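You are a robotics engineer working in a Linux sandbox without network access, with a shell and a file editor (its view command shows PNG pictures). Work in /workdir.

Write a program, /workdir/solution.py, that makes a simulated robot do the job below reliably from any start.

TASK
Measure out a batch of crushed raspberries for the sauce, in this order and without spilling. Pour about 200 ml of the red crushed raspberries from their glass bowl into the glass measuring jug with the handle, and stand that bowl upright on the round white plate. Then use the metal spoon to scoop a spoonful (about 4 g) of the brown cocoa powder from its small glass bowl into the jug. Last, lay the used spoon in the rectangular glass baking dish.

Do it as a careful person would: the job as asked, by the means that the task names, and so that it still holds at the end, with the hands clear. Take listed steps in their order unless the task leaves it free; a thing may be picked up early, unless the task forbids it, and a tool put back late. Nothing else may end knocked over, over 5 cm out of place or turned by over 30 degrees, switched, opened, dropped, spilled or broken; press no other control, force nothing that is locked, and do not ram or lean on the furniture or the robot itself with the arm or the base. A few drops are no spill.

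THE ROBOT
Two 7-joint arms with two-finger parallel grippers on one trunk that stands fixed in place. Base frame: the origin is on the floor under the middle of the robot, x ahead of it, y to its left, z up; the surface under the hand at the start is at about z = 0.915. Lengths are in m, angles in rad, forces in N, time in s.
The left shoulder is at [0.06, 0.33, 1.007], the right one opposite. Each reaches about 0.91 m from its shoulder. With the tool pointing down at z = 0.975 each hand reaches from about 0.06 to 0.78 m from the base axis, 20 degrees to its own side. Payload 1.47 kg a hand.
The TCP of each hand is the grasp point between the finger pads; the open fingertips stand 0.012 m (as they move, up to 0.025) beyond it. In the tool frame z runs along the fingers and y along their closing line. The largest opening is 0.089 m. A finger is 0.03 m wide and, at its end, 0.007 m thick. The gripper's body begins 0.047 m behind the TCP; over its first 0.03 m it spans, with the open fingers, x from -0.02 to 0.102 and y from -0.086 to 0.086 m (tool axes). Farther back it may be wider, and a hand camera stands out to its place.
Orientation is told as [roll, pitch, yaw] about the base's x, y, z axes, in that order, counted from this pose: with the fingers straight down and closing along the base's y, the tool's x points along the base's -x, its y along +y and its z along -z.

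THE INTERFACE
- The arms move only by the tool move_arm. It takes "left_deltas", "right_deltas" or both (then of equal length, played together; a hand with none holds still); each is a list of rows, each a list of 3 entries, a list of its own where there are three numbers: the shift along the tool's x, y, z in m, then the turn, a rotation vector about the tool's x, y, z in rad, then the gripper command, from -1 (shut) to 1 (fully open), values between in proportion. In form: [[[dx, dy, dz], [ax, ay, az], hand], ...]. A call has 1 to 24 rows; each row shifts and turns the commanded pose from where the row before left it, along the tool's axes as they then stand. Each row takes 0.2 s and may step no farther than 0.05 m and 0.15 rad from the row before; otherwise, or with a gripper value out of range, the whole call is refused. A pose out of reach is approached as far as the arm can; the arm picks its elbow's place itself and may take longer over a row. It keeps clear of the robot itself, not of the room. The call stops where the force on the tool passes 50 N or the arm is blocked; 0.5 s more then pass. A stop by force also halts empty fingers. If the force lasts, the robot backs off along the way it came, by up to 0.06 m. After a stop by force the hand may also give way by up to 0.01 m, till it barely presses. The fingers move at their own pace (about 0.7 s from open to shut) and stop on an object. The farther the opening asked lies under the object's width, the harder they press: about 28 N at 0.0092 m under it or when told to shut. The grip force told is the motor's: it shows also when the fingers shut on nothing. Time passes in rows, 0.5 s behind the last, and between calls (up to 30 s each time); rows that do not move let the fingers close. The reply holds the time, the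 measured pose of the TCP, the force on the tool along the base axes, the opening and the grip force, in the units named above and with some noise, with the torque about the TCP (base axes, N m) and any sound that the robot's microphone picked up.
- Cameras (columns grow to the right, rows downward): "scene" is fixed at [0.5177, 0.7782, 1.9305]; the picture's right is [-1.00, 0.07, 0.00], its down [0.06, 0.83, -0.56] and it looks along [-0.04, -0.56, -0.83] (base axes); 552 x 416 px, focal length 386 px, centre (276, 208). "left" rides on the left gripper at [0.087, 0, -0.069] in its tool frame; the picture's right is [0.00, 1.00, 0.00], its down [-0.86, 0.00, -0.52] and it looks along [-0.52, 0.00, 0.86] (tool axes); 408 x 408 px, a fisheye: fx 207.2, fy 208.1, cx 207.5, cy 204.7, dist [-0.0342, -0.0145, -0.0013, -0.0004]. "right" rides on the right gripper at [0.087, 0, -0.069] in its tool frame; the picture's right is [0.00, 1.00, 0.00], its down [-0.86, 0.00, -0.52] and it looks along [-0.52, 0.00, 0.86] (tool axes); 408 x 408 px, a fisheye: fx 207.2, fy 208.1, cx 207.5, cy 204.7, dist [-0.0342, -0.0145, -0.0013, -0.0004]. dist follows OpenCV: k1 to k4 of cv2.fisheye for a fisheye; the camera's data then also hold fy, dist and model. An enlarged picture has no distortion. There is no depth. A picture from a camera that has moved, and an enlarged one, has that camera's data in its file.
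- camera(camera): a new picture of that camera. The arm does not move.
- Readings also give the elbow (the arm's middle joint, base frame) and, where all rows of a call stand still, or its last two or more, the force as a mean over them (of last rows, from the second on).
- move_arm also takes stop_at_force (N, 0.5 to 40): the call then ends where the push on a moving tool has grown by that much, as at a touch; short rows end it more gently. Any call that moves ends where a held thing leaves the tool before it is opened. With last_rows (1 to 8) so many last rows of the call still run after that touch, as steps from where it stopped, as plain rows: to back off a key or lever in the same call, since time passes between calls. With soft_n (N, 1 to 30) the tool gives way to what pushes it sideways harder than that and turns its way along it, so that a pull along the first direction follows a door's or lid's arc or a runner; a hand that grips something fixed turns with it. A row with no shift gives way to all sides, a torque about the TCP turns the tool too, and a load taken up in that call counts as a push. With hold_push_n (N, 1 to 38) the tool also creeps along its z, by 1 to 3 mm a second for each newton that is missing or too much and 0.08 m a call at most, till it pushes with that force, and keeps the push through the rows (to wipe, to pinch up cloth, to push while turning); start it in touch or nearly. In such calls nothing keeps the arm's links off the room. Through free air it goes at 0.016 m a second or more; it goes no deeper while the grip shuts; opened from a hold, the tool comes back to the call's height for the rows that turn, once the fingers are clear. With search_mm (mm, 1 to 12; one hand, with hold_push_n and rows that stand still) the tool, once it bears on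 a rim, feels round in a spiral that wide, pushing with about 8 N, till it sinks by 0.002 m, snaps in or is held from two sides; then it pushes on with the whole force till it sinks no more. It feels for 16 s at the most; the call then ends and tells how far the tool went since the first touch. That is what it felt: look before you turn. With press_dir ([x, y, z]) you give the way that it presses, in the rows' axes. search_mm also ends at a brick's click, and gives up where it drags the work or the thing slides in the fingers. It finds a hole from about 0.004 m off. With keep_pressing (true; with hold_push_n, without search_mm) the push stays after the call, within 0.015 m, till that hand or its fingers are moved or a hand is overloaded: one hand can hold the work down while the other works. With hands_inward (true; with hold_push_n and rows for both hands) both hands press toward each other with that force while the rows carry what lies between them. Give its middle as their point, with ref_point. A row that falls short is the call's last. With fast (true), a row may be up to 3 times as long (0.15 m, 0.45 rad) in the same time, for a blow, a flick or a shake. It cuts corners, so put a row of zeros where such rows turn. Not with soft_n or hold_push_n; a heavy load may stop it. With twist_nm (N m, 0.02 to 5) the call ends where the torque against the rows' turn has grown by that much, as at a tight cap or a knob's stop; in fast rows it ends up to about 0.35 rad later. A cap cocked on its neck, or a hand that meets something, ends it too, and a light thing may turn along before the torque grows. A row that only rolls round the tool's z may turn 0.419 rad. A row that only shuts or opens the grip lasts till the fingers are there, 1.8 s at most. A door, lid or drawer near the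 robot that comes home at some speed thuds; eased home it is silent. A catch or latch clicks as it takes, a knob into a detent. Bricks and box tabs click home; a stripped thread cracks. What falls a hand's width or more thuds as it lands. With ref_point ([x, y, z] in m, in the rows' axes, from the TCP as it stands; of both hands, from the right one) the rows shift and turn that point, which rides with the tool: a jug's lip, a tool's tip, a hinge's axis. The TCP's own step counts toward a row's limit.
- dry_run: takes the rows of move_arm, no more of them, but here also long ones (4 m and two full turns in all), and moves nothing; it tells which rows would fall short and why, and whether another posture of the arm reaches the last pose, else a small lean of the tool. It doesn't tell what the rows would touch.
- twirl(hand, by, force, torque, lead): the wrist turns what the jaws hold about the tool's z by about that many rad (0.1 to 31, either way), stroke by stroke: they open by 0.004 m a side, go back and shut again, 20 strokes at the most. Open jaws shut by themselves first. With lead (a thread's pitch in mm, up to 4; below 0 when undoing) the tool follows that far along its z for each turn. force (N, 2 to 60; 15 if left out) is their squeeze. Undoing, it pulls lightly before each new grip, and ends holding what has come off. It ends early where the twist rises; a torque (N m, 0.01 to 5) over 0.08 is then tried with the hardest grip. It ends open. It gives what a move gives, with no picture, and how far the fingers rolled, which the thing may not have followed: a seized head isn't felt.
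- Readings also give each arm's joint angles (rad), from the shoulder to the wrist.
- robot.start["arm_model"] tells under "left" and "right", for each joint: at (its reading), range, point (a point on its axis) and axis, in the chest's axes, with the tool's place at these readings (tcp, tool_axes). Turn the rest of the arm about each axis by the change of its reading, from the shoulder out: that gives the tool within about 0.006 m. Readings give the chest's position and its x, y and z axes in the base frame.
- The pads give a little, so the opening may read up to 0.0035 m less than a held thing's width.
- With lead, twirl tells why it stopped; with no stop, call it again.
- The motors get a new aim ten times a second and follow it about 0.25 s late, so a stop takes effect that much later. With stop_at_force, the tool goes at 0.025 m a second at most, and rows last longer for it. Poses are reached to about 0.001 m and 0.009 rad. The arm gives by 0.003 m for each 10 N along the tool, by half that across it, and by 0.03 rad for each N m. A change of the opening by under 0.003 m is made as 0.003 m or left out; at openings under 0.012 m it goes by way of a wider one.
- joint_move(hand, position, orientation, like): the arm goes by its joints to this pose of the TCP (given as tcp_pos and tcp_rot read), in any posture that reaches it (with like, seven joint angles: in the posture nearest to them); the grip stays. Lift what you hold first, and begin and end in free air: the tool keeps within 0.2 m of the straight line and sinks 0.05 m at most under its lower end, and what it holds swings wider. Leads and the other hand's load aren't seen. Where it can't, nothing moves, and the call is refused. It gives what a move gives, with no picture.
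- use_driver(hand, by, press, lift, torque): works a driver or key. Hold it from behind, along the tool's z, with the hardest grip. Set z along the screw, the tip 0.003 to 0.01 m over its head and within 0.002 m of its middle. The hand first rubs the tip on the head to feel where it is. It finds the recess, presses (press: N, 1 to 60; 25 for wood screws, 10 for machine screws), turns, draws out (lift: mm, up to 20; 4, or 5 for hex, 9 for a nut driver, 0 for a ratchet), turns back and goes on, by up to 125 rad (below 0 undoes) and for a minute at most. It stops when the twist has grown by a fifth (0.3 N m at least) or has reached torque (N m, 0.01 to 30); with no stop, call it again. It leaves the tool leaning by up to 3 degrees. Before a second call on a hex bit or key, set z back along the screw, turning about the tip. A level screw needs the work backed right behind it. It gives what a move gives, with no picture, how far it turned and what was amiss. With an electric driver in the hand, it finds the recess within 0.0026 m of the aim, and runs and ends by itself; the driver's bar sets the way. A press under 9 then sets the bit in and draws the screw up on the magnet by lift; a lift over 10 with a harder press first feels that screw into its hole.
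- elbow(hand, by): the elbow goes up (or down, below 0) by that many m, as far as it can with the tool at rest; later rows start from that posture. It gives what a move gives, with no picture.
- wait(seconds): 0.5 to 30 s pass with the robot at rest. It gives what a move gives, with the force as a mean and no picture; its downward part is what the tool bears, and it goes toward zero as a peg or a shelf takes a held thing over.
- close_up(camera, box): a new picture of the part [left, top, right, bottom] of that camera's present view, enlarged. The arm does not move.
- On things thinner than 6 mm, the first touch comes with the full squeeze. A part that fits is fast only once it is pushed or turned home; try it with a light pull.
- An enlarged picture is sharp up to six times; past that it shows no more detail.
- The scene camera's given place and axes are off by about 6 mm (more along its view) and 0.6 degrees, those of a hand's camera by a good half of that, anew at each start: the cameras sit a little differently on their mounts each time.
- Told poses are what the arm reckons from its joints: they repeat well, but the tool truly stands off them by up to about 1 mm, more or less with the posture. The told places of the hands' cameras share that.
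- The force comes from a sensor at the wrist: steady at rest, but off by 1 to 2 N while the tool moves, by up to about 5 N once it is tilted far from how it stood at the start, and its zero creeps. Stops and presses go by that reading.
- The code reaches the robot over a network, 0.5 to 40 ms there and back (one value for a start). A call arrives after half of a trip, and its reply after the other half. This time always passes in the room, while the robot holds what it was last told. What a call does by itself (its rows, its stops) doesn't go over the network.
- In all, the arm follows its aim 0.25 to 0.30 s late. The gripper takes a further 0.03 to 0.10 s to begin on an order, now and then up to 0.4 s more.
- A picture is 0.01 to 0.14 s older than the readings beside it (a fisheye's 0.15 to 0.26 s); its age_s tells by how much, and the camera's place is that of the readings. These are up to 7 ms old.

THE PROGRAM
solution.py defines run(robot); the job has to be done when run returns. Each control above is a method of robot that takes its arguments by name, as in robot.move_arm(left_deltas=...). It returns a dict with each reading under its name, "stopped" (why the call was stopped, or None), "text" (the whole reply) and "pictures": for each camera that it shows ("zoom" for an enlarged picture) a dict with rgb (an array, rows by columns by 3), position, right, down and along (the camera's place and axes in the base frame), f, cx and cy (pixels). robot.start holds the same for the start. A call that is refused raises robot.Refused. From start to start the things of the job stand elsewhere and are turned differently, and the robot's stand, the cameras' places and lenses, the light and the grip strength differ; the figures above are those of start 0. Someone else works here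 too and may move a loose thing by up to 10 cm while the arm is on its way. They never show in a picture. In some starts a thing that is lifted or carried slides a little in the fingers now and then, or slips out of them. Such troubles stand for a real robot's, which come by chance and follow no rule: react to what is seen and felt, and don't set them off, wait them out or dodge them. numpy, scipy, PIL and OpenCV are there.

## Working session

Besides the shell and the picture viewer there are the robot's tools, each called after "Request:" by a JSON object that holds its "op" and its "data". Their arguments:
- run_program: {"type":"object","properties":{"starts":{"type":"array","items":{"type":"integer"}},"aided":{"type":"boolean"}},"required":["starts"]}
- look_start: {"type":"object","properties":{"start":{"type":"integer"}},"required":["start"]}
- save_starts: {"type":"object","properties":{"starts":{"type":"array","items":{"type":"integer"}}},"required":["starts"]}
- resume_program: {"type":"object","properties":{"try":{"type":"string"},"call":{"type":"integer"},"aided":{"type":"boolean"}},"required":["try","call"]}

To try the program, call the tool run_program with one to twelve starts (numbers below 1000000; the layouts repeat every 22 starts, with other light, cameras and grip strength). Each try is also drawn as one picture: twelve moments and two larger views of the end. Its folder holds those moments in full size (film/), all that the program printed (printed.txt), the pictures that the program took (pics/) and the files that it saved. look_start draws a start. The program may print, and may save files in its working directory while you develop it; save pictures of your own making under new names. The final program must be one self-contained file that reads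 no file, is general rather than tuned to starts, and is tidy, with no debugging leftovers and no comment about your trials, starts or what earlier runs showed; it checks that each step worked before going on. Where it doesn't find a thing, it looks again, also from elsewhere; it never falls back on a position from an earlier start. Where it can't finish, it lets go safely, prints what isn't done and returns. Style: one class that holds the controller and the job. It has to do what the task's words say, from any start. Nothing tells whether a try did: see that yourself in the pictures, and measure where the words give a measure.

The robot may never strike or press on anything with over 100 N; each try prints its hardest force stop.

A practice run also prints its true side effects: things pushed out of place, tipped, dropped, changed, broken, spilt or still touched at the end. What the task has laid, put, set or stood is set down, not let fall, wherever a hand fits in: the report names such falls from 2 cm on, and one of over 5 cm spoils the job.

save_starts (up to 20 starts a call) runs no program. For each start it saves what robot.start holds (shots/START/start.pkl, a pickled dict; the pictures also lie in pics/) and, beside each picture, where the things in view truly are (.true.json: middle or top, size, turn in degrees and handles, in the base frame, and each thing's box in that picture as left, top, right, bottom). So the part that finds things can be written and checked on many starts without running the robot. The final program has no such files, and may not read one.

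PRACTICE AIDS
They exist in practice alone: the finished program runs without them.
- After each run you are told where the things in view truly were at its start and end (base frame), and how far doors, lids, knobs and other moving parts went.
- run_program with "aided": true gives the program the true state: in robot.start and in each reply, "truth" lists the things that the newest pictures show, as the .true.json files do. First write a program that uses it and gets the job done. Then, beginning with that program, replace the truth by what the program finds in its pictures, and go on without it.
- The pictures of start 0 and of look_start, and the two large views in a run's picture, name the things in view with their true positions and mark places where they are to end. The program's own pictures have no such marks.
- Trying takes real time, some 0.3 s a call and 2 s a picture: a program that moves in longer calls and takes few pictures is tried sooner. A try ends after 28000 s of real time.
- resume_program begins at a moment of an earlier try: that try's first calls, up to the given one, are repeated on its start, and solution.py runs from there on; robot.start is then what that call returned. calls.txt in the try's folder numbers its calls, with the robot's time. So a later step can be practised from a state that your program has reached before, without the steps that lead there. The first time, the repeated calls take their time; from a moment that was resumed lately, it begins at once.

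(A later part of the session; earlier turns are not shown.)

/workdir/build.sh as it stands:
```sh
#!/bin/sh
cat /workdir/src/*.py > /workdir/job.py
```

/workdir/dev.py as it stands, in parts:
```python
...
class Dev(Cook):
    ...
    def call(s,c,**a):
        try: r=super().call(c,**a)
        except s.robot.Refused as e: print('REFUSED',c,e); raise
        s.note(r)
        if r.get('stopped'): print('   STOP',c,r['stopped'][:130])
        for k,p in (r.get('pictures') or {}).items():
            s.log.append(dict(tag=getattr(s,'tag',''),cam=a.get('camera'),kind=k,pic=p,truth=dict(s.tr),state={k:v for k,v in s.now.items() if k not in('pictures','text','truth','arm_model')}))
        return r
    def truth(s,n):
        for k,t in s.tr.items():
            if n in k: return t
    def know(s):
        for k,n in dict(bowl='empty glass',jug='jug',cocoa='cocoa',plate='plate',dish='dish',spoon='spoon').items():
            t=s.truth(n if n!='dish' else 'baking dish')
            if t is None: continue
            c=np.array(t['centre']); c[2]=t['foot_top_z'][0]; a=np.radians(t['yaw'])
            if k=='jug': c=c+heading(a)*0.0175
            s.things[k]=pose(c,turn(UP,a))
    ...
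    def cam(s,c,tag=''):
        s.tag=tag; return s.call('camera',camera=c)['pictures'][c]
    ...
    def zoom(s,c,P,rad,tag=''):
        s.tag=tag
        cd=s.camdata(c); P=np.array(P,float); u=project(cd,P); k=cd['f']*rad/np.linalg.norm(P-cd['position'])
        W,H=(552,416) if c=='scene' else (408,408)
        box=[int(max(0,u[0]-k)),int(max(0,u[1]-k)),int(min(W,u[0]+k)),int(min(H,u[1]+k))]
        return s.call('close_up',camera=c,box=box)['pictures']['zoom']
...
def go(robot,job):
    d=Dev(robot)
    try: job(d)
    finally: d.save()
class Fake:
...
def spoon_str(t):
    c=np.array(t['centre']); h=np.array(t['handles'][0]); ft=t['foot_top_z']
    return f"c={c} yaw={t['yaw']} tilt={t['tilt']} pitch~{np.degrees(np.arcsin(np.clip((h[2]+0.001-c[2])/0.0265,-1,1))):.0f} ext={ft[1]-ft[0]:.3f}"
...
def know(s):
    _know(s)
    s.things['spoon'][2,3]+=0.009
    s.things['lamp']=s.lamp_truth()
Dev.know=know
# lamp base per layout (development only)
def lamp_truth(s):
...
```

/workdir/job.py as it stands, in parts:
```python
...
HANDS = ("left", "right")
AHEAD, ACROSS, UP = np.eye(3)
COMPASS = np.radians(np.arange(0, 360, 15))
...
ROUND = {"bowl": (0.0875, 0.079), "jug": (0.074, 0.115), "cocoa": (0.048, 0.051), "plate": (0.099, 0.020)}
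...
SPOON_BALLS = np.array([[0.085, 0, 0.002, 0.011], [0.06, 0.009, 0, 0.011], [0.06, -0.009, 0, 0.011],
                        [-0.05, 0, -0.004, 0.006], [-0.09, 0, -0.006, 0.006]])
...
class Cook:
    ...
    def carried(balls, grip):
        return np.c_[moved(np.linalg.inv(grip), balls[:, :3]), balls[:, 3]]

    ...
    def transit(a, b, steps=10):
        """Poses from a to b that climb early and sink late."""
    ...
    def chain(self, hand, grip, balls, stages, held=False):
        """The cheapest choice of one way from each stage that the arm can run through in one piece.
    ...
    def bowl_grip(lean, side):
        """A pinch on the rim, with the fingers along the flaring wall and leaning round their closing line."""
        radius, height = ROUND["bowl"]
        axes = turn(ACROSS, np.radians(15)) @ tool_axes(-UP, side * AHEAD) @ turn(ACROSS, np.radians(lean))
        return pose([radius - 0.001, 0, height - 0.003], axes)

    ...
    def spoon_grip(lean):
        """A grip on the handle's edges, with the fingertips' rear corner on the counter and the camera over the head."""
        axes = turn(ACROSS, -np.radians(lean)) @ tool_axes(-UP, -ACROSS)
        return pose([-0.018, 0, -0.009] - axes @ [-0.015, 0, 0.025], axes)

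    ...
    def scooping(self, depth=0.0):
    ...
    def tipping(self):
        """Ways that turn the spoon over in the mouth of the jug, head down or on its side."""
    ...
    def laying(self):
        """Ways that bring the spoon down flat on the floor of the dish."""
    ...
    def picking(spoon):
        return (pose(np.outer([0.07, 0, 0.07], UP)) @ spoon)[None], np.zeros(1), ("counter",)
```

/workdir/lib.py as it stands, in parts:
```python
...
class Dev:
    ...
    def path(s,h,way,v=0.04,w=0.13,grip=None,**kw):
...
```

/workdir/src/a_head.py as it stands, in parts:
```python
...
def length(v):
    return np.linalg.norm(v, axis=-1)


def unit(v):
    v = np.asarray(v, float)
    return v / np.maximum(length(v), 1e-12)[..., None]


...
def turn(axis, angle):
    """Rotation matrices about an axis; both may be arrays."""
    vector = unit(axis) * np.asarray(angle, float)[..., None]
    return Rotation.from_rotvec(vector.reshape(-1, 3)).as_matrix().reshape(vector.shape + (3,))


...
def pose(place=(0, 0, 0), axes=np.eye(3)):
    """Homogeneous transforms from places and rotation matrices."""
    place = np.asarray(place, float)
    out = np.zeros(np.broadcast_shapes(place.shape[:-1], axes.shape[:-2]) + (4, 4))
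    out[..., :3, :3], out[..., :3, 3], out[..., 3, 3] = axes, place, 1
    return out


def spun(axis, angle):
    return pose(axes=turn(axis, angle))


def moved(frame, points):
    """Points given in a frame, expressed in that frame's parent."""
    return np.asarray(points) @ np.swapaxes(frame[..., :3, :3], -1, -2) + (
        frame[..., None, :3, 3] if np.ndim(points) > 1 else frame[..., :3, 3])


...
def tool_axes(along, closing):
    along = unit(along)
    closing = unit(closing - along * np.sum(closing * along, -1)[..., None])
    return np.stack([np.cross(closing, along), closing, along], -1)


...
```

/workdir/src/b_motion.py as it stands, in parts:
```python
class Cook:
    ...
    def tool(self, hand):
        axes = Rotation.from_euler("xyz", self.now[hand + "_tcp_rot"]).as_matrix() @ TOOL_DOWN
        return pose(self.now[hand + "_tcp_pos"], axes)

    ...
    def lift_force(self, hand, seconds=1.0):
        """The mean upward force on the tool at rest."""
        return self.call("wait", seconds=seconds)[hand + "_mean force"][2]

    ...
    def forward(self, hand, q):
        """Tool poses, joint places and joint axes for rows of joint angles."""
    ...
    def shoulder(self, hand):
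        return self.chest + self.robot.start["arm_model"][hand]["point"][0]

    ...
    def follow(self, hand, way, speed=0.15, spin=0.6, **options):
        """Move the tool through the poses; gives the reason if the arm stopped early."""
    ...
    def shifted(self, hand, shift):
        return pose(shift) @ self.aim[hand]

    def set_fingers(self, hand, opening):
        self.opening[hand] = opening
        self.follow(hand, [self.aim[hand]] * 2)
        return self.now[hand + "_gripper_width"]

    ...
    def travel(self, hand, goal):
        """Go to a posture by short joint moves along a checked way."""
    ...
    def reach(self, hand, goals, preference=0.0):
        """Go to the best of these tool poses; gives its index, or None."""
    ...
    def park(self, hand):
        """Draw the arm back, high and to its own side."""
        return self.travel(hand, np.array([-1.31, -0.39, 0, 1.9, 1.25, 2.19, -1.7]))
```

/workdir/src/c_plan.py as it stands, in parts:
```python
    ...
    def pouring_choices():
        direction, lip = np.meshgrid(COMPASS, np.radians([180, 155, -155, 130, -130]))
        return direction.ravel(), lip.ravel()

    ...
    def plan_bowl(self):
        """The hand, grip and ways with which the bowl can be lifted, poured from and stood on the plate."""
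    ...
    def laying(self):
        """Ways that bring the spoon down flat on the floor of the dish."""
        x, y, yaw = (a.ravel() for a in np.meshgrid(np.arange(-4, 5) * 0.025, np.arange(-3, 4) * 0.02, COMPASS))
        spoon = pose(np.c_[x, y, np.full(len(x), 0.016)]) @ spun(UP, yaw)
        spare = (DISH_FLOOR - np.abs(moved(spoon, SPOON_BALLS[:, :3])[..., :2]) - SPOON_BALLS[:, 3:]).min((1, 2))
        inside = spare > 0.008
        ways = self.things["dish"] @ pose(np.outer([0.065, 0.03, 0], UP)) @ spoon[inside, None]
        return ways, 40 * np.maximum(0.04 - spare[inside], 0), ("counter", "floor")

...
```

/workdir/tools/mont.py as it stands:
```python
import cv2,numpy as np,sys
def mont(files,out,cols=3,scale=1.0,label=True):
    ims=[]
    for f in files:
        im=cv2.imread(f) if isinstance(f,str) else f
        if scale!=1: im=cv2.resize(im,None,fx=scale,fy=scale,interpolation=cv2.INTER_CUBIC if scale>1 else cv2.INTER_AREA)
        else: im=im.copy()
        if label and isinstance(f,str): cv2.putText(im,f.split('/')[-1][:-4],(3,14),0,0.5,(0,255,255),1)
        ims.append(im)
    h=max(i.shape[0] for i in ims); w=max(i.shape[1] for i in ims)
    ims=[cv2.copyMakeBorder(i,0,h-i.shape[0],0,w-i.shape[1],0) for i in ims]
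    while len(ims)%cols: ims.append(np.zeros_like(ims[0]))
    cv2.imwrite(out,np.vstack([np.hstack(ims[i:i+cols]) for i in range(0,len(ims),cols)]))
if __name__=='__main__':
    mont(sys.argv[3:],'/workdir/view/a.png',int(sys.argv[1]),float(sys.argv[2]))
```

```bash
cd /workdir; sed -i 's/("counter", "floor")/("counter",)/' src/c_plan.py; ./build.sh; python3 - <<'EOF'
s=open('/workdir/dev.py').read()
s=s[:s.index('# lamp base per layout')]+'''
CLOTH=[(.831,-.141),(.875,-.295),(.72,-.235),(.78,-.19),(.727,-.04),(.826,-.336),(.86,-.285),(.829,-.28),(.87,-.285),(.875,-.285),(.492,-.806),(.87,-.29),(.827,-.241),(.85,-.245),(.86,-.242),(.78,-.19),(.87,-.185),(.82,-.335),(.83,-.235),(.86,-.258),(.865,-.29),(.819,-.296)]
JUGS={}
def layout_of(s):
    import json
    if not JUGS:
        for n in range(22):
            JUGS[n]=[t['centre'] for t in json.load(open(f'/workdir/shots/{n}/pics/000_scene.true.json'))['things'] if t['name'] in('side plate','spoon')]
    me=np.array([s.truth('side plate')['centre'],s.truth('spoon')['centre']])
    return min(JUGS,key=lambda n:length(np.array(JUGS[n])-me).min())
def lamp_truth(s):
    n=layout_of(s); R=turn(UP,np.radians(-45 if n==10 else 0))
    return pose(np.r_[CLOTH[n],0.915]+R@[-0.027,-0.2435,0],R)
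Dev.lamp_truth=lamp_truth
PARK=np.array([-1.31, -0.39, 0, 1.9, 1.25, 2.19, -1.7])
def fake(n):
    d=Dev(Fake(n)); d.know()
    for h in HANDS: d.now[h+'_joint angles']=PARK; d.opening[h]=0.0; d.aim[h]=d.forward(h,PARK)[0][0]
    return d
'''
open('/workdir/dev.py','w').write(s)
EOF
cat > tools/t6.py <<'EOF'
import sys; sys.path.insert(0,'/workdir')
from dev import *
for n in map(int,sys.argv[1:]):
    d=fake(n); t=time.time(); r=d.plan_bowl()
    if r:
        lean,side,p=r[4]; di,li=d.pouring_choices()
        print(n,r[0],'lean',lean,'side',side,'pick',p[0]*15,'dir',round(np.degrees(di[p[1]])),'lip',round(np.degrees(li[p[1]])),'place',p[2]//24,p[2]%24*15,'cost %.2f'%r[5],'%.1fs'%(time.time()-t))
    else: print(n,'NO PLAN',time.time()-t)
EOF
python3 tools/t6.py $(seq 0 20)
```

```text
0 left lean 0 side -1 pick 60 dir 240 lip 180 place 2 105 cost 0.30 6.3s
1 left lean 30 side -1 pick 60 dir 240 lip 180 place 2 105 cost 1.30 7.2s
2 right lean 0 side -1 pick 180 dir 330 lip 180 place 2 165 cost 0.44 6.3s
3 left lean 0 side -1 pick 60 dir 240 lip 180 place 2 105 cost 0.30 7.3s
4 left lean 0 side -1 pick 60 dir 240 lip 180 place 2 105 cost 0.33 4.6s
5 right lean 30 side -1 pick 150 dir 300 lip 180 place 1 150 cost 1.44 6.4s
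6 left lean 40 side 1 pick 225 dir 15 lip 180 place 2 210 cost 2.16 8.6s
7 left lean 30 side -1 pick 60 dir 240 lip 155 place 1 120 cost 1.76 4.5s
8 right lean 0 side -1 pick 195 dir 330 lip 180 place 2 195 cost 0.66 3.7s
9 left lean 15 side 1 pick 225 dir 30 lip -155 place 2 195 cost 0.84 3.8s
10 right lean 0 side -1 pick 60 dir 210 lip 180 place 2 60 cost 0.29 3.0s
11 right lean 40 side -1 pick 150 dir 315 lip 180 place 5 150 cost 2.93 11.1s
12 left lean 0 side -1 pick 60 dir 225 lip 155 place 1 105 cost 0.50 5.7s
13 left lean 0 side -1 pick 75 dir 225 lip 155 place 0 120 cost 0.49 5.3s
14 left lean 30 side -1 pick 90 dir 255 lip 180 place 2 105 cost 1.32 5.7s
15 left lean 0 side -1 pick 60 dir 240 lip 180 place 2 120 cost 0.36 5.0s
16 left lean 30 side -1 pick 90 dir 240 lip 180 place 4 120 cost 1.99 6.8s
17 right lean 15 side 1 pick 285 dir 75 lip 180 place 5 225 cost 1.40 7.5s
18 left lean 15 side -1 pick 30 dir 225 lip 180 place 2 120 cost 0.77 4.7s
19 left lean 40 side -1 pick 90 dir 255 lip 180 place 5 105 cost 2.71 8.3s
20 right lean 0 side -1 pick 180 dir 330 lip 180 place 2 180 cost 0.55 5.1s
```

```bash
cd /workdir; cat > tools/t7.py <<'EOF'
import sys; sys.path.insert(0,'/workdir')
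from dev import *
for n in map(int,sys.argv[1:]):
    d=fake(n); t=time.time(); d.things['bowl']=pose(UP*0.006)@d.things['plate']
    o=f'{n:2d} '
    for h in HANDS:
        o+=' | '+h[0]
        for lean in (15,30,40,50):
            g=d.spoon_grip(lean)
            a=d.chain(h,g,SPOON_BALLS,[d.picking(d.things['spoon'])]); b=d.chain(h,g,SPOON_BALLS,[d.scooping(),d.tipping()]); c=d.chain(h,g,SPOON_BALLS,[d.laying()])
            o+=f'  {lean}:'+''.join('.' if r is None else (l if r[0]<1.0 else l.lower()) for r,l in zip((a,b,c),'PSL'))
    print(o,'%.0fs'%(time.time()-t),flush=True)
EOF
(python3 tools/t7.py $(seq 0 2 20) > /tmp/a.txt & python3 tools/t7.py $(seq 1 2 20) > /tmp/b.txt; wait); sort -n /tmp/a.txt /tmp/b.txt
```

```text
 0  | l  15:P.L  30:P.L  40:.SL  50:.SL | r  15:Ps.  30:PS.  40:PS.  50:.S. 3s
 1  | l  15:..L  30:..L  40:..L  50:..L | r  15:.S.  30:.Sl  40:.SL  50:.SL 2s
 2  | l  15:..L  30:.SL  40:.SL  50:.SL | r  15:PS.  30:PS.  40:PSl  50:PS. 3s
 3  | l  15:..L  30:..L  40:..L  50:.SL | r  15:PS.  30:.S.  40:.Sl  50:.S. 2s
 4  | l  15:.SL  30:.SL  40:.SL  50:.SL | r  15:P..  30:PS.  40:PS.  50:PS. 3s
 5  | l  15:..L  30:..L  40:..L  50:..L | r  15:PSl  30:PSL  40:PSL  50:.SL 2s
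 6  | l  15:..L  30:..L  40:..L  50:..L | r  15:...  30:..L  40:.SL  50:.SL 1s
 7  | l  15:..L  30:..L  40:..L  50:.SL | r  15:P.l  30:.SL  40:.SL  50:PSL 2s
 8  | l  15:..L  30:..L  40:..L  50:..L | r  15:PS.  30:PSL  40:PSL  50:PSL 2s
 9  | l  15:..L  30:..L  40:..L  50:..L | r  15:P..  30:PSL  40:PSL  50:PSL 2s
10  | l  15:...  30:..L  40:..L  50:..L | r  15:PSL  30:.SL  40:.SL  50:.SL 3s
11  | l  15:..L  30:..L  40:..L  50:..L | r  15:...  30:.S.  40:.Sl  50:.S. 2s
12  | l  15:..L  30:..L  40:..L  50:..L | r  15:PS.  30:PS.  40:PSl  50:PSL 2s
13  | l  15:..L  30:..L  40:..L  50:..L | r  15:...  30:.S.  40:.SL  50:.SL 2s
14  | l  15:..L  30:..L  40:..L  50:..L | r  15:P..  30:PS.  40:PSl  50:PS. 2s
15  | l  15:..L  30:..L  40:.SL  50:.SL | r  15:PS.  30:PS.  40:PS.  50:PS. 2s
16  | l  15:.SL  30:.SL  40:.SL  50:.SL | r  15:PS.  30:PS.  40:PS.  50:.S. 4s
17  | l  15:..L  30:..L  40:..L  50:..L | r  15:.S.  30:.SL  40:.SL  50:.SL 2s
18  | l  15:..L  30:..L  40:..L  50:..L | r  15:PS.  30:PS.  40:PSl  50:.SL 2s
19  | l  15:..L  30:..L  40:..L  50:..L | r  15:P..  30:P..  40:PSl  50:PS. 2s
20  | l  15:..L  30:..L  40:..L  50:..L | r  15:P..  30:PSl  40:PSL  50:PSL 2s
```

```bash
cd /workdir; cat >> dev.py <<'EOF'
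def true_spoon(d):
    t=d.truth('spoon'); return pose(t['centre'],turn(UP,np.radians(t['yaw'])))
def pick(d,h,lean):
    S=true_spoon(d); g=d.spoon_grip(lean); r=d.chain(h,g,SPOON_BALLS,[d.picking(S)])
    d.set_fingers(h,0.025); assert d.travel(h,r[1])
    S=true_spoon(d)
    d.follow(h,[pose(UP*0.07)@S@g,pose(UP*0.006)@S@g],speed=0.08); d.follow(h,[pose(-UP*0.006)@S@g],speed=0.01,stop_at_force=3)
    d.set_fingers(h,0); g2=np.linalg.inv(S)@d.tool(h); print('gripped',d.now[h+'_gripper_width'],d.now[h+'_gripper_force'],(g2-g)[:3,3])
    d.follow(h,[d.shifted(h,UP*0.08)],speed=0.06); print('lift',spoon_str(d.truth('spoon')))
    d.load[h]=d.carried(SPOON_BALLS,g2)
    return g2
EOF
cat > solution.py <<'EOF'
import sys; sys.path.insert(0,'/workdir')
from dev import *
def run(robot): go(robot,job)
def job(d):
    d.know()
    h='right'
    def weigh():
        C=d.things['cocoa'][:3,3].copy(); C[2]=0
        g='left'
        r=unit(np.r_[d.shoulder(g)[:2]-C[:2],0]); r=turn(UP,0.5)@r
        R=tool_axes(-UP*np.cos(0.12)-r*np.sin(0.12),np.cross(UP,np.cross(r,UP)))
        G=C+r*0.0445+UP*0.975
        d.set_fingers(g,0.025)
        Gs=np.array([pose(G+UP*0.05,R),pose(G+UP*0.05,R@turn(UP,np.pi))])
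        i=d.reach(g,Gs); A=Gs[i]
        d.follow(g,[pose(-UP*0.02)@A]);d.follow(g,[A],speed=0.04); f0=[d.lift_force(g,3) for _ in range(2)]
        d.follow(g,[pose(-UP*0.05)@A],speed=0.04); d.set_fingers(g,0); d.follow(g,[A],speed=0.04); f1=[d.lift_force(g,3) for _ in range(3)]
        d.follow(g,[pose(-UP*0.04)@A],speed=0.04); d.follow(g,[pose(-UP*0.055)@A],speed=0.01,stop_at_force=2); d.set_fingers(g,0.025); d.follow(g,[A],speed=0.04); f2=[d.lift_force(g,3) for _ in range(2)]
        print('WEIGHT',f0,f1,f2,(np.mean(f0)+np.mean(f2))/2-np.mean(f1), d.truth('cocoa')['centre'])
        d.follow(g,[pose(UP*0.1)@A]); d.park(g); d.know()
    d.park('right')
    weigh()
    grip=pick(d,h,40)
    def head(): return moved(d.tool(h)@np.linalg.inv(grip),[0.063,0,0])
    def shot(tag):
        d.zoom(h,head(),0.045,tag); d.zoom('scene',head(),0.08,tag); print(tag,'    ',spoon_str(d.truth('spoon')), 'cocoa',d.truth('cocoa')['centre'])
    jug=d.things['jug']
    for k,depth in enumerate([0,0.002,0.003,0.004,0.005,0.005]):
        d.know(); d.things['jug']=pose([0.5+0.035*(k%3),-0.24-0.05*(k//3),0.915-0.06]); tip=d.tipping(); d.things['jug']=jug
        sc=d.scooping(depth); sc=(sc[0],-2*np.cos(COMPASS-(1.3 if k%2 else -0.3)),sc[2])
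        r=d.chain(h,grip,SPOON_BALLS,[sc,tip]); print(r[0],r[2][0]*15,r[2][1]//24,r[2][1]%24*15); assert d.travel(h,r[1])
        print(d.follow(h,sc[0][r[2][0]]@grip,speed=0.03,spin=0.4)); shot('full%d'%k)
        w=tip[0][r[2][1]]@grip
        print(d.follow(h,d.transit(d.aim[h],w[0]),speed=0.1), d.follow(h,w[:5],speed=0.05,spin=0.5)); d.call('wait',seconds=1.0); shot('dump%d'%k)
        d.follow(h,w[5:])
    d.park(h); d.cam('scene'); d.know()
    weigh(); d.zoom('scene',[0.52,-0.27,0.915],0.1)
EOF
```

```text
(no output)
```

Request:
{"op": "run_program", "data": {"starts": [0], "aided": true}}

```text
start 0: the program ran to its end; ended at 286 s after 135 calls; force stops 0; side effects: spilled 13 ml or g; dessert spoon is still touched; something was spilt; picture: runs/017_start0/film.png
truly, at the start (base frame, m): empty glass bowl middle [0.483, 0.183, 0.955], turned 89.0 degrees; glass measuring jug middle [0.384, -0.058, 0.972], turned 85.0 degrees; side plate middle [0.758, 0.149, 0.925], turned 93.0 degrees; spoon middle [0.477, -0.284, 0.924], turned -81.0 degrees; small bowl of cocoa middle [0.631, -0.032, 0.94], turned -6.0 degrees; glass baking dish middle [0.478, 0.482, 0.941], turned -5.0 degrees
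truly, at the end (base frame, m): empty glass bowl middle [0.483, 0.183, 0.955], turned 89.0 degrees; glass measuring jug middle [0.384, -0.058, 0.972], turned 85.0 degrees; side plate middle [0.758, 0.149, 0.925], turned 93.0 degrees; spoon middle [0.346, -0.449, 1.292], turned 50.0 degrees; small bowl of cocoa middle [0.622, -0.035, 0.94], turned -5.0 degrees; glass baking dish middle [0.478, 0.482, 0.941], turned -5.0 degrees
truly, parts that move: bowl drawer slides from 0 (shut) to 390 (open) mm: 0 at the start, 0 to 0 on the way, 0 at the end; baking drawer slides from 0 (shut) to 390 (open) mm: 0 at the start, 0 to 0 on the way, 0 at the end
   STOP move_arm stopped in row 4 (left hand): the force on the tool changed by as much as was asked; the commanded pose now lies on the row's line
WEIGHT [-0.18, -0.18] [-1.77, -1.78, -1.8] [-0.18, -0.17] 1.6058333333333332 [0.628, -0.031, 0.94]
   STOP move_arm stopped in row 5 (right hand): the force on the tool changed by as much as was asked; the commanded pose now lies on the row's lin
gripped 0.0088 28.1 [0.0001 0.0005 0.0001]
lift c=[ 0.477 -0.284  1.004] yaw=-81.0 tilt=1 pitch~2 ext=0.018
-1.2989566221365385 330 0 270
None
full0      c=[0.574 0.    1.056] yaw=-30.0 tilt=3 pitch~2 ext=0.020 cocoa [0.628, -0.031, 0.94]
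None None
dump0      c=[ 0.499 -0.238  1.049] yaw=75.0 tilt=92 pitch~90 ext=0.189 cocoa [0.628, -0.031, 0.94]
-1.8587383301650258 75 1 75
None
full1      c=[ 0.61  -0.096  1.054] yaw=75.0 tilt=3 pitch~2 ext=0.019 cocoa [0.627, -0.031, 0.94]
None None
dump1      c=[ 0.518 -0.287  1.033] yaw=75.0 tilt=78 pitch~49 ext=0.164 cocoa [0.627, -0.031, 0.94]
-1.3059516109534843 330 0 270
None
full2      c=[0.569 0.002 1.053] yaw=-30.0 tilt=3 pitch~2 ext=0.020 cocoa [0.625, -0.032, 0.94]
None None
dump2      c=[ 0.57  -0.237  1.049] yaw=92.0 tilt=94 pitch~90 ext=0.190 cocoa [0.625, -0.032, 0.94]
-1.8307237308880113 75 1 75
None
full3      c=[ 0.607 -0.099  1.054] yaw=75.0 tilt=3 pitch~4 ext=0.026 cocoa [0.624, -0.033, 0.94]
None None
dump3      c=[ 0.481 -0.337  1.034] yaw=77.0 tilt=79 pitch~49 ext=0.166 cocoa [0.624, -0.033, 0.94]
-1.2926093326186123 315 0 270
None
full4      c=[0.569 0.022 1.05 ] yaw=-45.0 tilt=6 pitch~7 ext=0.038 cocoa [0.624, -0.032, 0.94]
None None
dump4      c=[ 0.535 -0.283  1.06 ] yaw=89.0 tilt=97 pitch~90 ext=0.190 cocoa [0.624, -0.032, 0.94]
-1.869563015440321 75 1 60
None
full5      c=[ 0.601 -0.112  1.049] yaw=75.0 tilt=2 pitch~2 ext=0.020 cocoa [0.624, -0.034, 0.94]
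None None
dump5      c=[ 0.53  -0.339  1.043] yaw=60.0 tilt=77 pitch~46 ext=0.165 cocoa [0.624, -0.034, 0.94]
   STOP move_arm stopped in row 4 (left hand): the force on the tool changed by as much as was asked; the commanded pose now lies on the row's line
WEIGHT [-0.2, -0.19] [-1.77, -1.74, -1.74] [-0.15, -0.16] 1.575 [0.622, -0.035, 0.94]
```

```bash
cd /workdir; python3 tools/mont.py 8 0.45 $(ls runs/017_start0/pics/*zoom.png)
```

```text
(no output)
```

View /workdir/view/a.png

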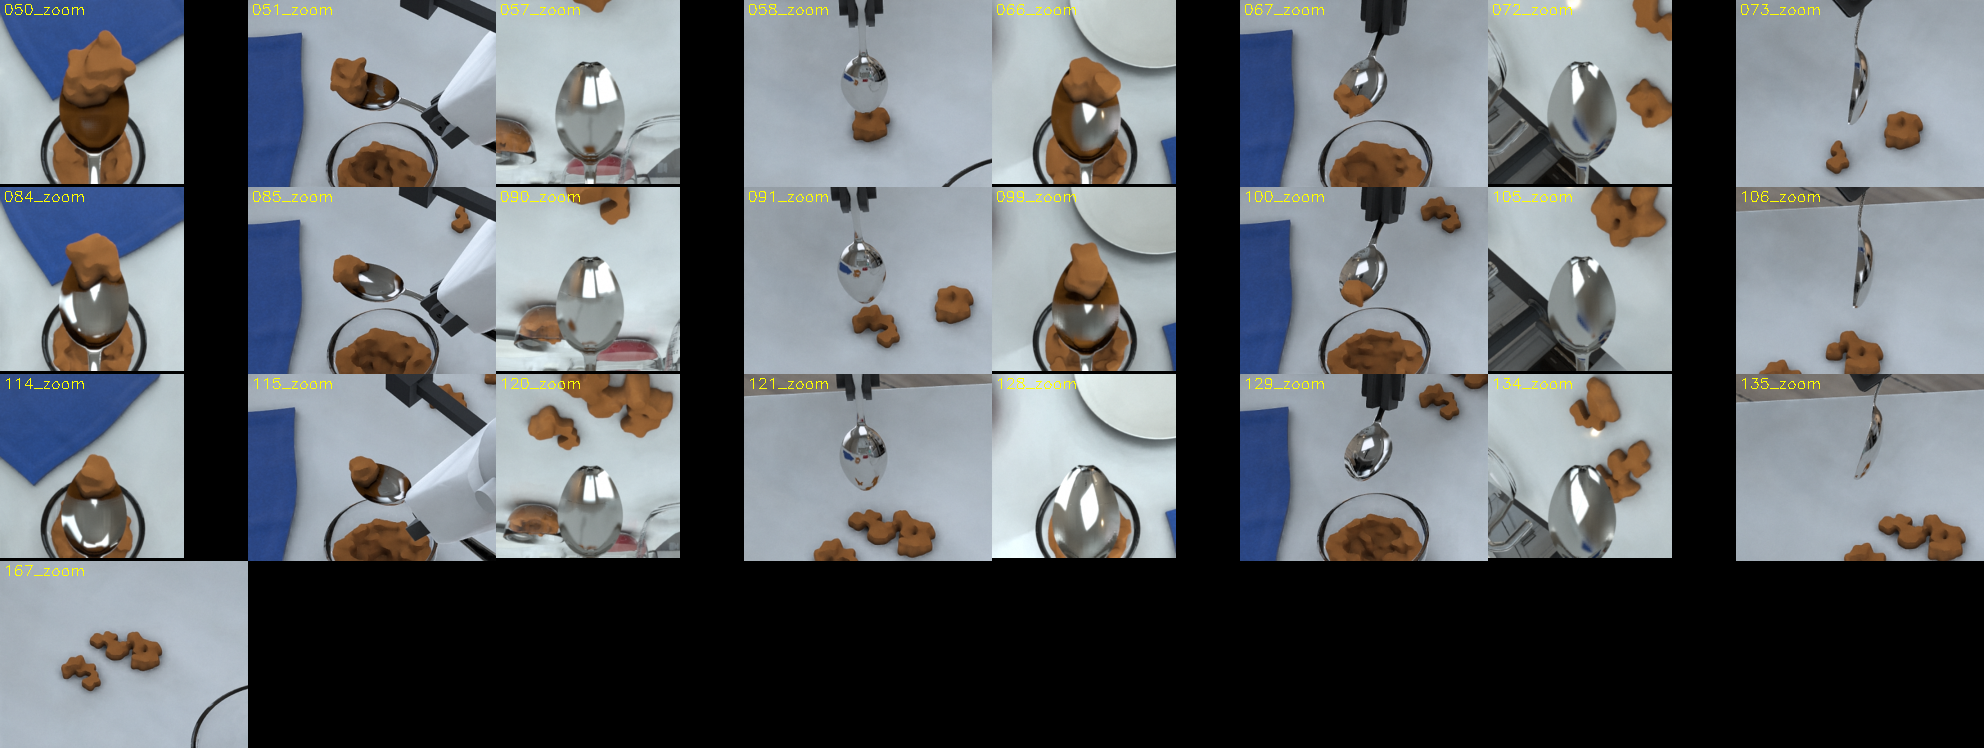

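```bash
cd /workdir; cat > solution.py <<'EOF'
import sys; sys.path.insert(0,'/workdir')
from dev import *
def run(robot): go(robot,job)
def job(d):
    d.know()
    g='left'; d.park('right')
    cocoa=d.robot.start['pictures']['scene']['position'][0]<0.6
    name='cocoa' if cocoa else 'bowl'
    C=d.things[name][:3,3].copy()
    if cocoa:
        grip=pose([0.0445,0,0.06],turn(ACROSS,0.12)@tool_axes(-UP,-AHEAD)); R,H=0.048,0.051
    else:
        grip=d.bowl_grip(0,-1); R,H=ROUND['bowl']
    az=np.radians(100 if cocoa else 60)
    B=pose(C)@spun(UP,az); d.set_fingers(g,0.03)
    print(d.reach(g,pose(UP*0.06)@B@grip))
    d.follow(g,[B@grip],speed=0.04); d.set_fingers(g,0)
    B1=pose([0.5,0.0,0.915+0.06] if cocoa else [0.62,0.2,0.915+0.1])@spun(UP,az)
    d.follow(g,[pose(UP*0.1)@B@grip,B1@grip],speed=0.06)
    f0=[d.lift_force(g,3) for _ in range(3)]
    d.zoom('scene',B1[:3,3]+UP*0.03,0.12)
    def tilt(a): return B1@pose([-R,0,H])@spun(ACROSS,-np.radians(a))@pose([R,0,-H])@grip
    if cocoa:
        print(d.follow(g,[tilt(a) for a in (30,60,90,110)],spin=0.3)); d.call('wait',seconds=4); d.zoom('scene',B1[:3,3]+UP*0.03,0.14)
        print(d.follow(g,[tilt(a) for a in (90,60,30,0)],spin=0.3))
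    else:
        print(d.follow(g,[tilt(a) for a in (20,40,55)],spin=0.1)); d.call('wait',seconds=6); d.zoom('scene',B1[:3,3]+UP*0.03,0.14)
        print(d.follow(g,[tilt(a) for a in (40,20,0)],spin=0.3))
    d.call('wait',seconds=3)
    f1=[d.lift_force(g,3) for _ in range(3)]
    print(name,f0,f1,np.mean(f1)-np.mean(f0)); d.zoom('scene',B1[:3,3]+UP*0.03,0.2)
EOF
```

```text
(no output)
```

Request:
{"op": "run_program", "data": {"starts": [0,110], "aided": true}}

```text
start 0: the program ran to its end; ended at 52 s after 22 calls; force stops 0; side effects: cocoa bowl tipped; cocoa bowl was pushed out of place; cocoa bowl is still touched; picture: runs/018_start0/film.png
truly, at the start (base frame, m): empty glass bowl middle [0.483, 0.183, 0.955], turned 89.0 degrees; glass measuring jug middle [0.384, -0.058, 0.972], turned 85.0 degrees; side plate middle [0.758, 0.149, 0.925], turned 93.0 degrees; spoon middle [0.477, -0.284, 0.924], turned -81.0 degrees; small bowl of cocoa middle [0.631, -0.032, 0.94], turned -6.0 degrees; glass baking dish middle [0.478, 0.482, 0.941], turned -5.0 degrees
truly, at the end (base frame, m): empty glass bowl middle [0.483, 0.183, 0.955], turned 89.0 degrees; glass measuring jug middle [0.382, -0.054, 0.972], turned 94.0 degrees; side plate middle [0.758, 0.149, 0.925], turned 93.0 degrees; spoon middle [0.477, -0.284, 0.924], turned -81.0 degrees; small bowl of cocoa middle [0.498, 0.006, 1.029], turned 0.0 degrees; glass baking dish middle [0.478, 0.482, 0.941], turned -5.0 degrees; bowl drawer middle [0.544, -0.155, 0.778], slid to 0.0 (shut 0.0, open 0.39); dish cloth middle [0.823, -0.138, 0.918], its own corners [[0.934, -0.252, 0.92], [0.939, -0.035, 0.918], [0.719, -0.028, 0.918], [0.714, -0.246, 0.918]],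 100% lying open
truly, parts that move: bowl drawer slides from 0 (shut) to 390 (open) mm: 0 at the start, 0 to 0 on the way, 0 at the end; baking drawer slides from 0 (shut) to 390 (open) mm: 0 at the start, 0 to 0 on the way, 0 at the end
0
the arm fell short
the arm fell short
cocoa [-1.06, -1.14, -1.25] [-1.26, -1.26, -1.26] -0.10999999999999988

start 110: the program ran to its end; ended at 64 s after 24 calls; force stops 0; side effects: spilled 9 ml or g; something was spilt; picture: runs/018_start110/film.png
truly, at the start (base frame, m): empty glass bowl middle [0.483, 0.183, 0.955], turned 89.0 degrees; glass measuring jug middle [0.384, -0.058, 0.972], turned 85.0 degrees; side plate middle [0.758, 0.149, 0.925], turned 93.0 degrees; spoon middle [0.477, -0.284, 0.924], turned -81.0 degrees; small bowl of cocoa middle [0.631, -0.032, 0.94], turned -6.0 degrees; glass baking dish middle [0.478, 0.482, 0.941], turned -5.0 degrees
truly, at the end (base frame, m): empty glass bowl middle [0.571, 0.266, 0.955], turned 89.0 degrees; glass measuring jug middle [0.384, -0.058, 0.972], turned 85.0 degrees; side plate middle [0.758, 0.149, 0.925], turned 93.0 degrees; spoon middle [0.477, -0.284, 0.924], turned -81.0 degrees; small bowl of cocoa middle [0.631, -0.032, 0.94], turned -6.0 degrees; glass baking dish middle [0.478, 0.482, 0.941], turned -5.0 degrees; baking drawer middle [0.544, 0.375, 0.778], slid to 0.0 (shut 0.0, open 0.39)
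truly, parts that move: baking drawer slides from 0 (shut) to 390 (open) mm: 0 at the start, 0 to 0 on the way, 0 at the end
0
   STOP move_arm stopped in row 15 (left hand): the held thing left the tool; the commanded pose is now the measured one
None
None
bowl [-0.31, -0.33, -0.34] [-0.31, -0.29, -0.29] 0.030000000000000027
```

View /workdir/runs/018_start110/film.png

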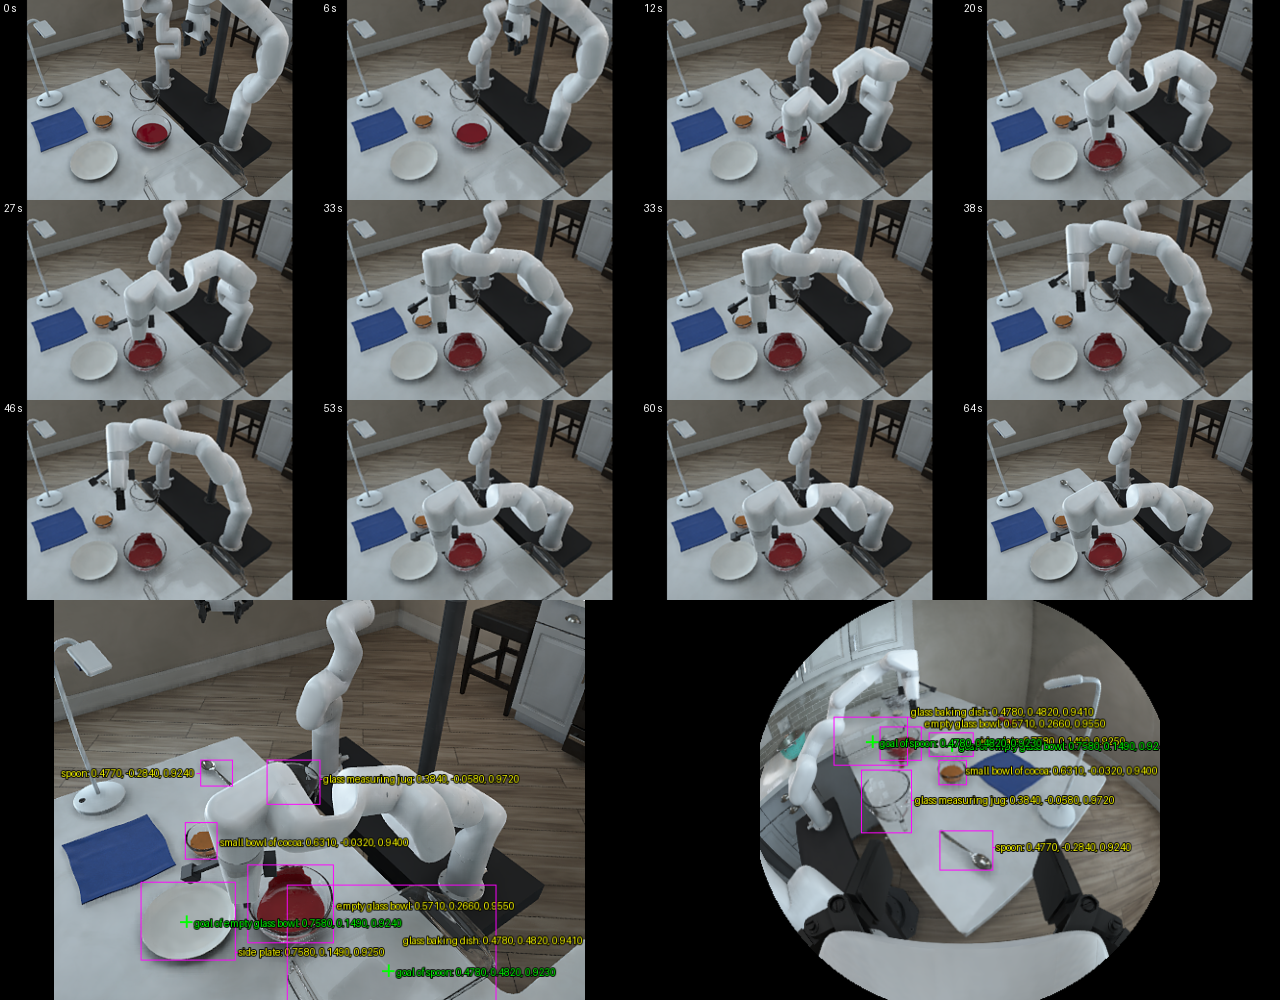

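```bash
cd /workdir; cut -c1-260 runs/018_start110/calls.txt | head -20; ls runs/018_start110 runs/018_start110/film
```

```text
1 1.8 s joint_move
2 3.4 s joint_move
3 5.0 s joint_move
4 6.3 s move_arm
5 8.2 s joint_move
6 10.0 s joint_move
7 12.1 s move_arm
8 13.5 s move_arm
9 16.9 s move_arm
10 20.4 s wait
11 24.0 s wait
12 27.5 s wait
13 27.5 s close_up
14 32.9 s move_arm
15 38.2 s move_arm
16 39.2 s move_arm
17 45.7 s wait
18 45.7 s close_up
19 49.9 s move_arm
20 53.4 s wait
runs/018_start110:
calls.txt
film
film.png
log.pkl
pics
printed.txt
solution.py

runs/018_start110/film:
00_0s.png
01_6s.png
02_12s.png
03_20s.png
04_27s.png
05_33s.png
06_33s.png
07_38s.png
08_46s.png
09_53s.png
10_60s.png
11_64s.png
```

```bash
cd /workdir; cat > solution.py <<'EOF'
import sys; sys.path.insert(0,'/workdir')
from dev import *
def run(robot): go(robot,job)
def job(d):
    d.know()
    g='left'; d.park('right')
    for depth in (0.0,0.008):
        d.know()
        C=d.things['bowl'][:3,3].copy()
        grip=d.bowl_grip(0,-1)@pose(UP*depth)
        az=np.radians(60)
        B=pose(C)@spun(UP,az); d.set_fingers(g,0.03)
        if depth==0: d.reach(g,pose(UP*0.06)@B@grip); d.zoom('scene',C+UP*0.03,0.12,'fill')
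        d.follow(g,[pose(UP*0.025)@B@grip],speed=0.04); f0=d.lift_force(g)
        d.follow(g,[B@grip],speed=0.04); d.set_fingers(g,0)
        def log(tag):
            f=d.lift_force(g); t=d.truth('empty glass')
            print(f"  {depth} {tag}: W={f0-f:.2f} w={d.now[g+'_gripper_width']} gf={d.now[g+'_gripper_force']} tilt={t['tilt']} d={((np.array(t['centre'])-moved(d.tool(g)@np.linalg.inv(grip),[0,0,0.04]))*1000).round(0)} T={length(np.array(d.now[g+'_torque'])):.2f}")
        log('shut')
        r=d.follow(g,[pose(UP*0.025)@B@grip],speed=0.04); log('lift')
        d.call('wait',seconds=6); log('wait')
        d.follow(g,[pose(UP*0.025+[0.03,0.01,0])@B@grip,pose(UP*0.025)@B@grip]*3,speed=0.06); log('moved')
        d.zoom('scene',C+UP*0.05,0.12,'held')
        d.follow(g,[pose(-UP*0.006)@B@grip],speed=0.02,stop_at_force=7); d.set_fingers(g,0.03); d.follow(g,[pose(UP*0.06)@B@grip])
EOF
```

```text
(no output)
```

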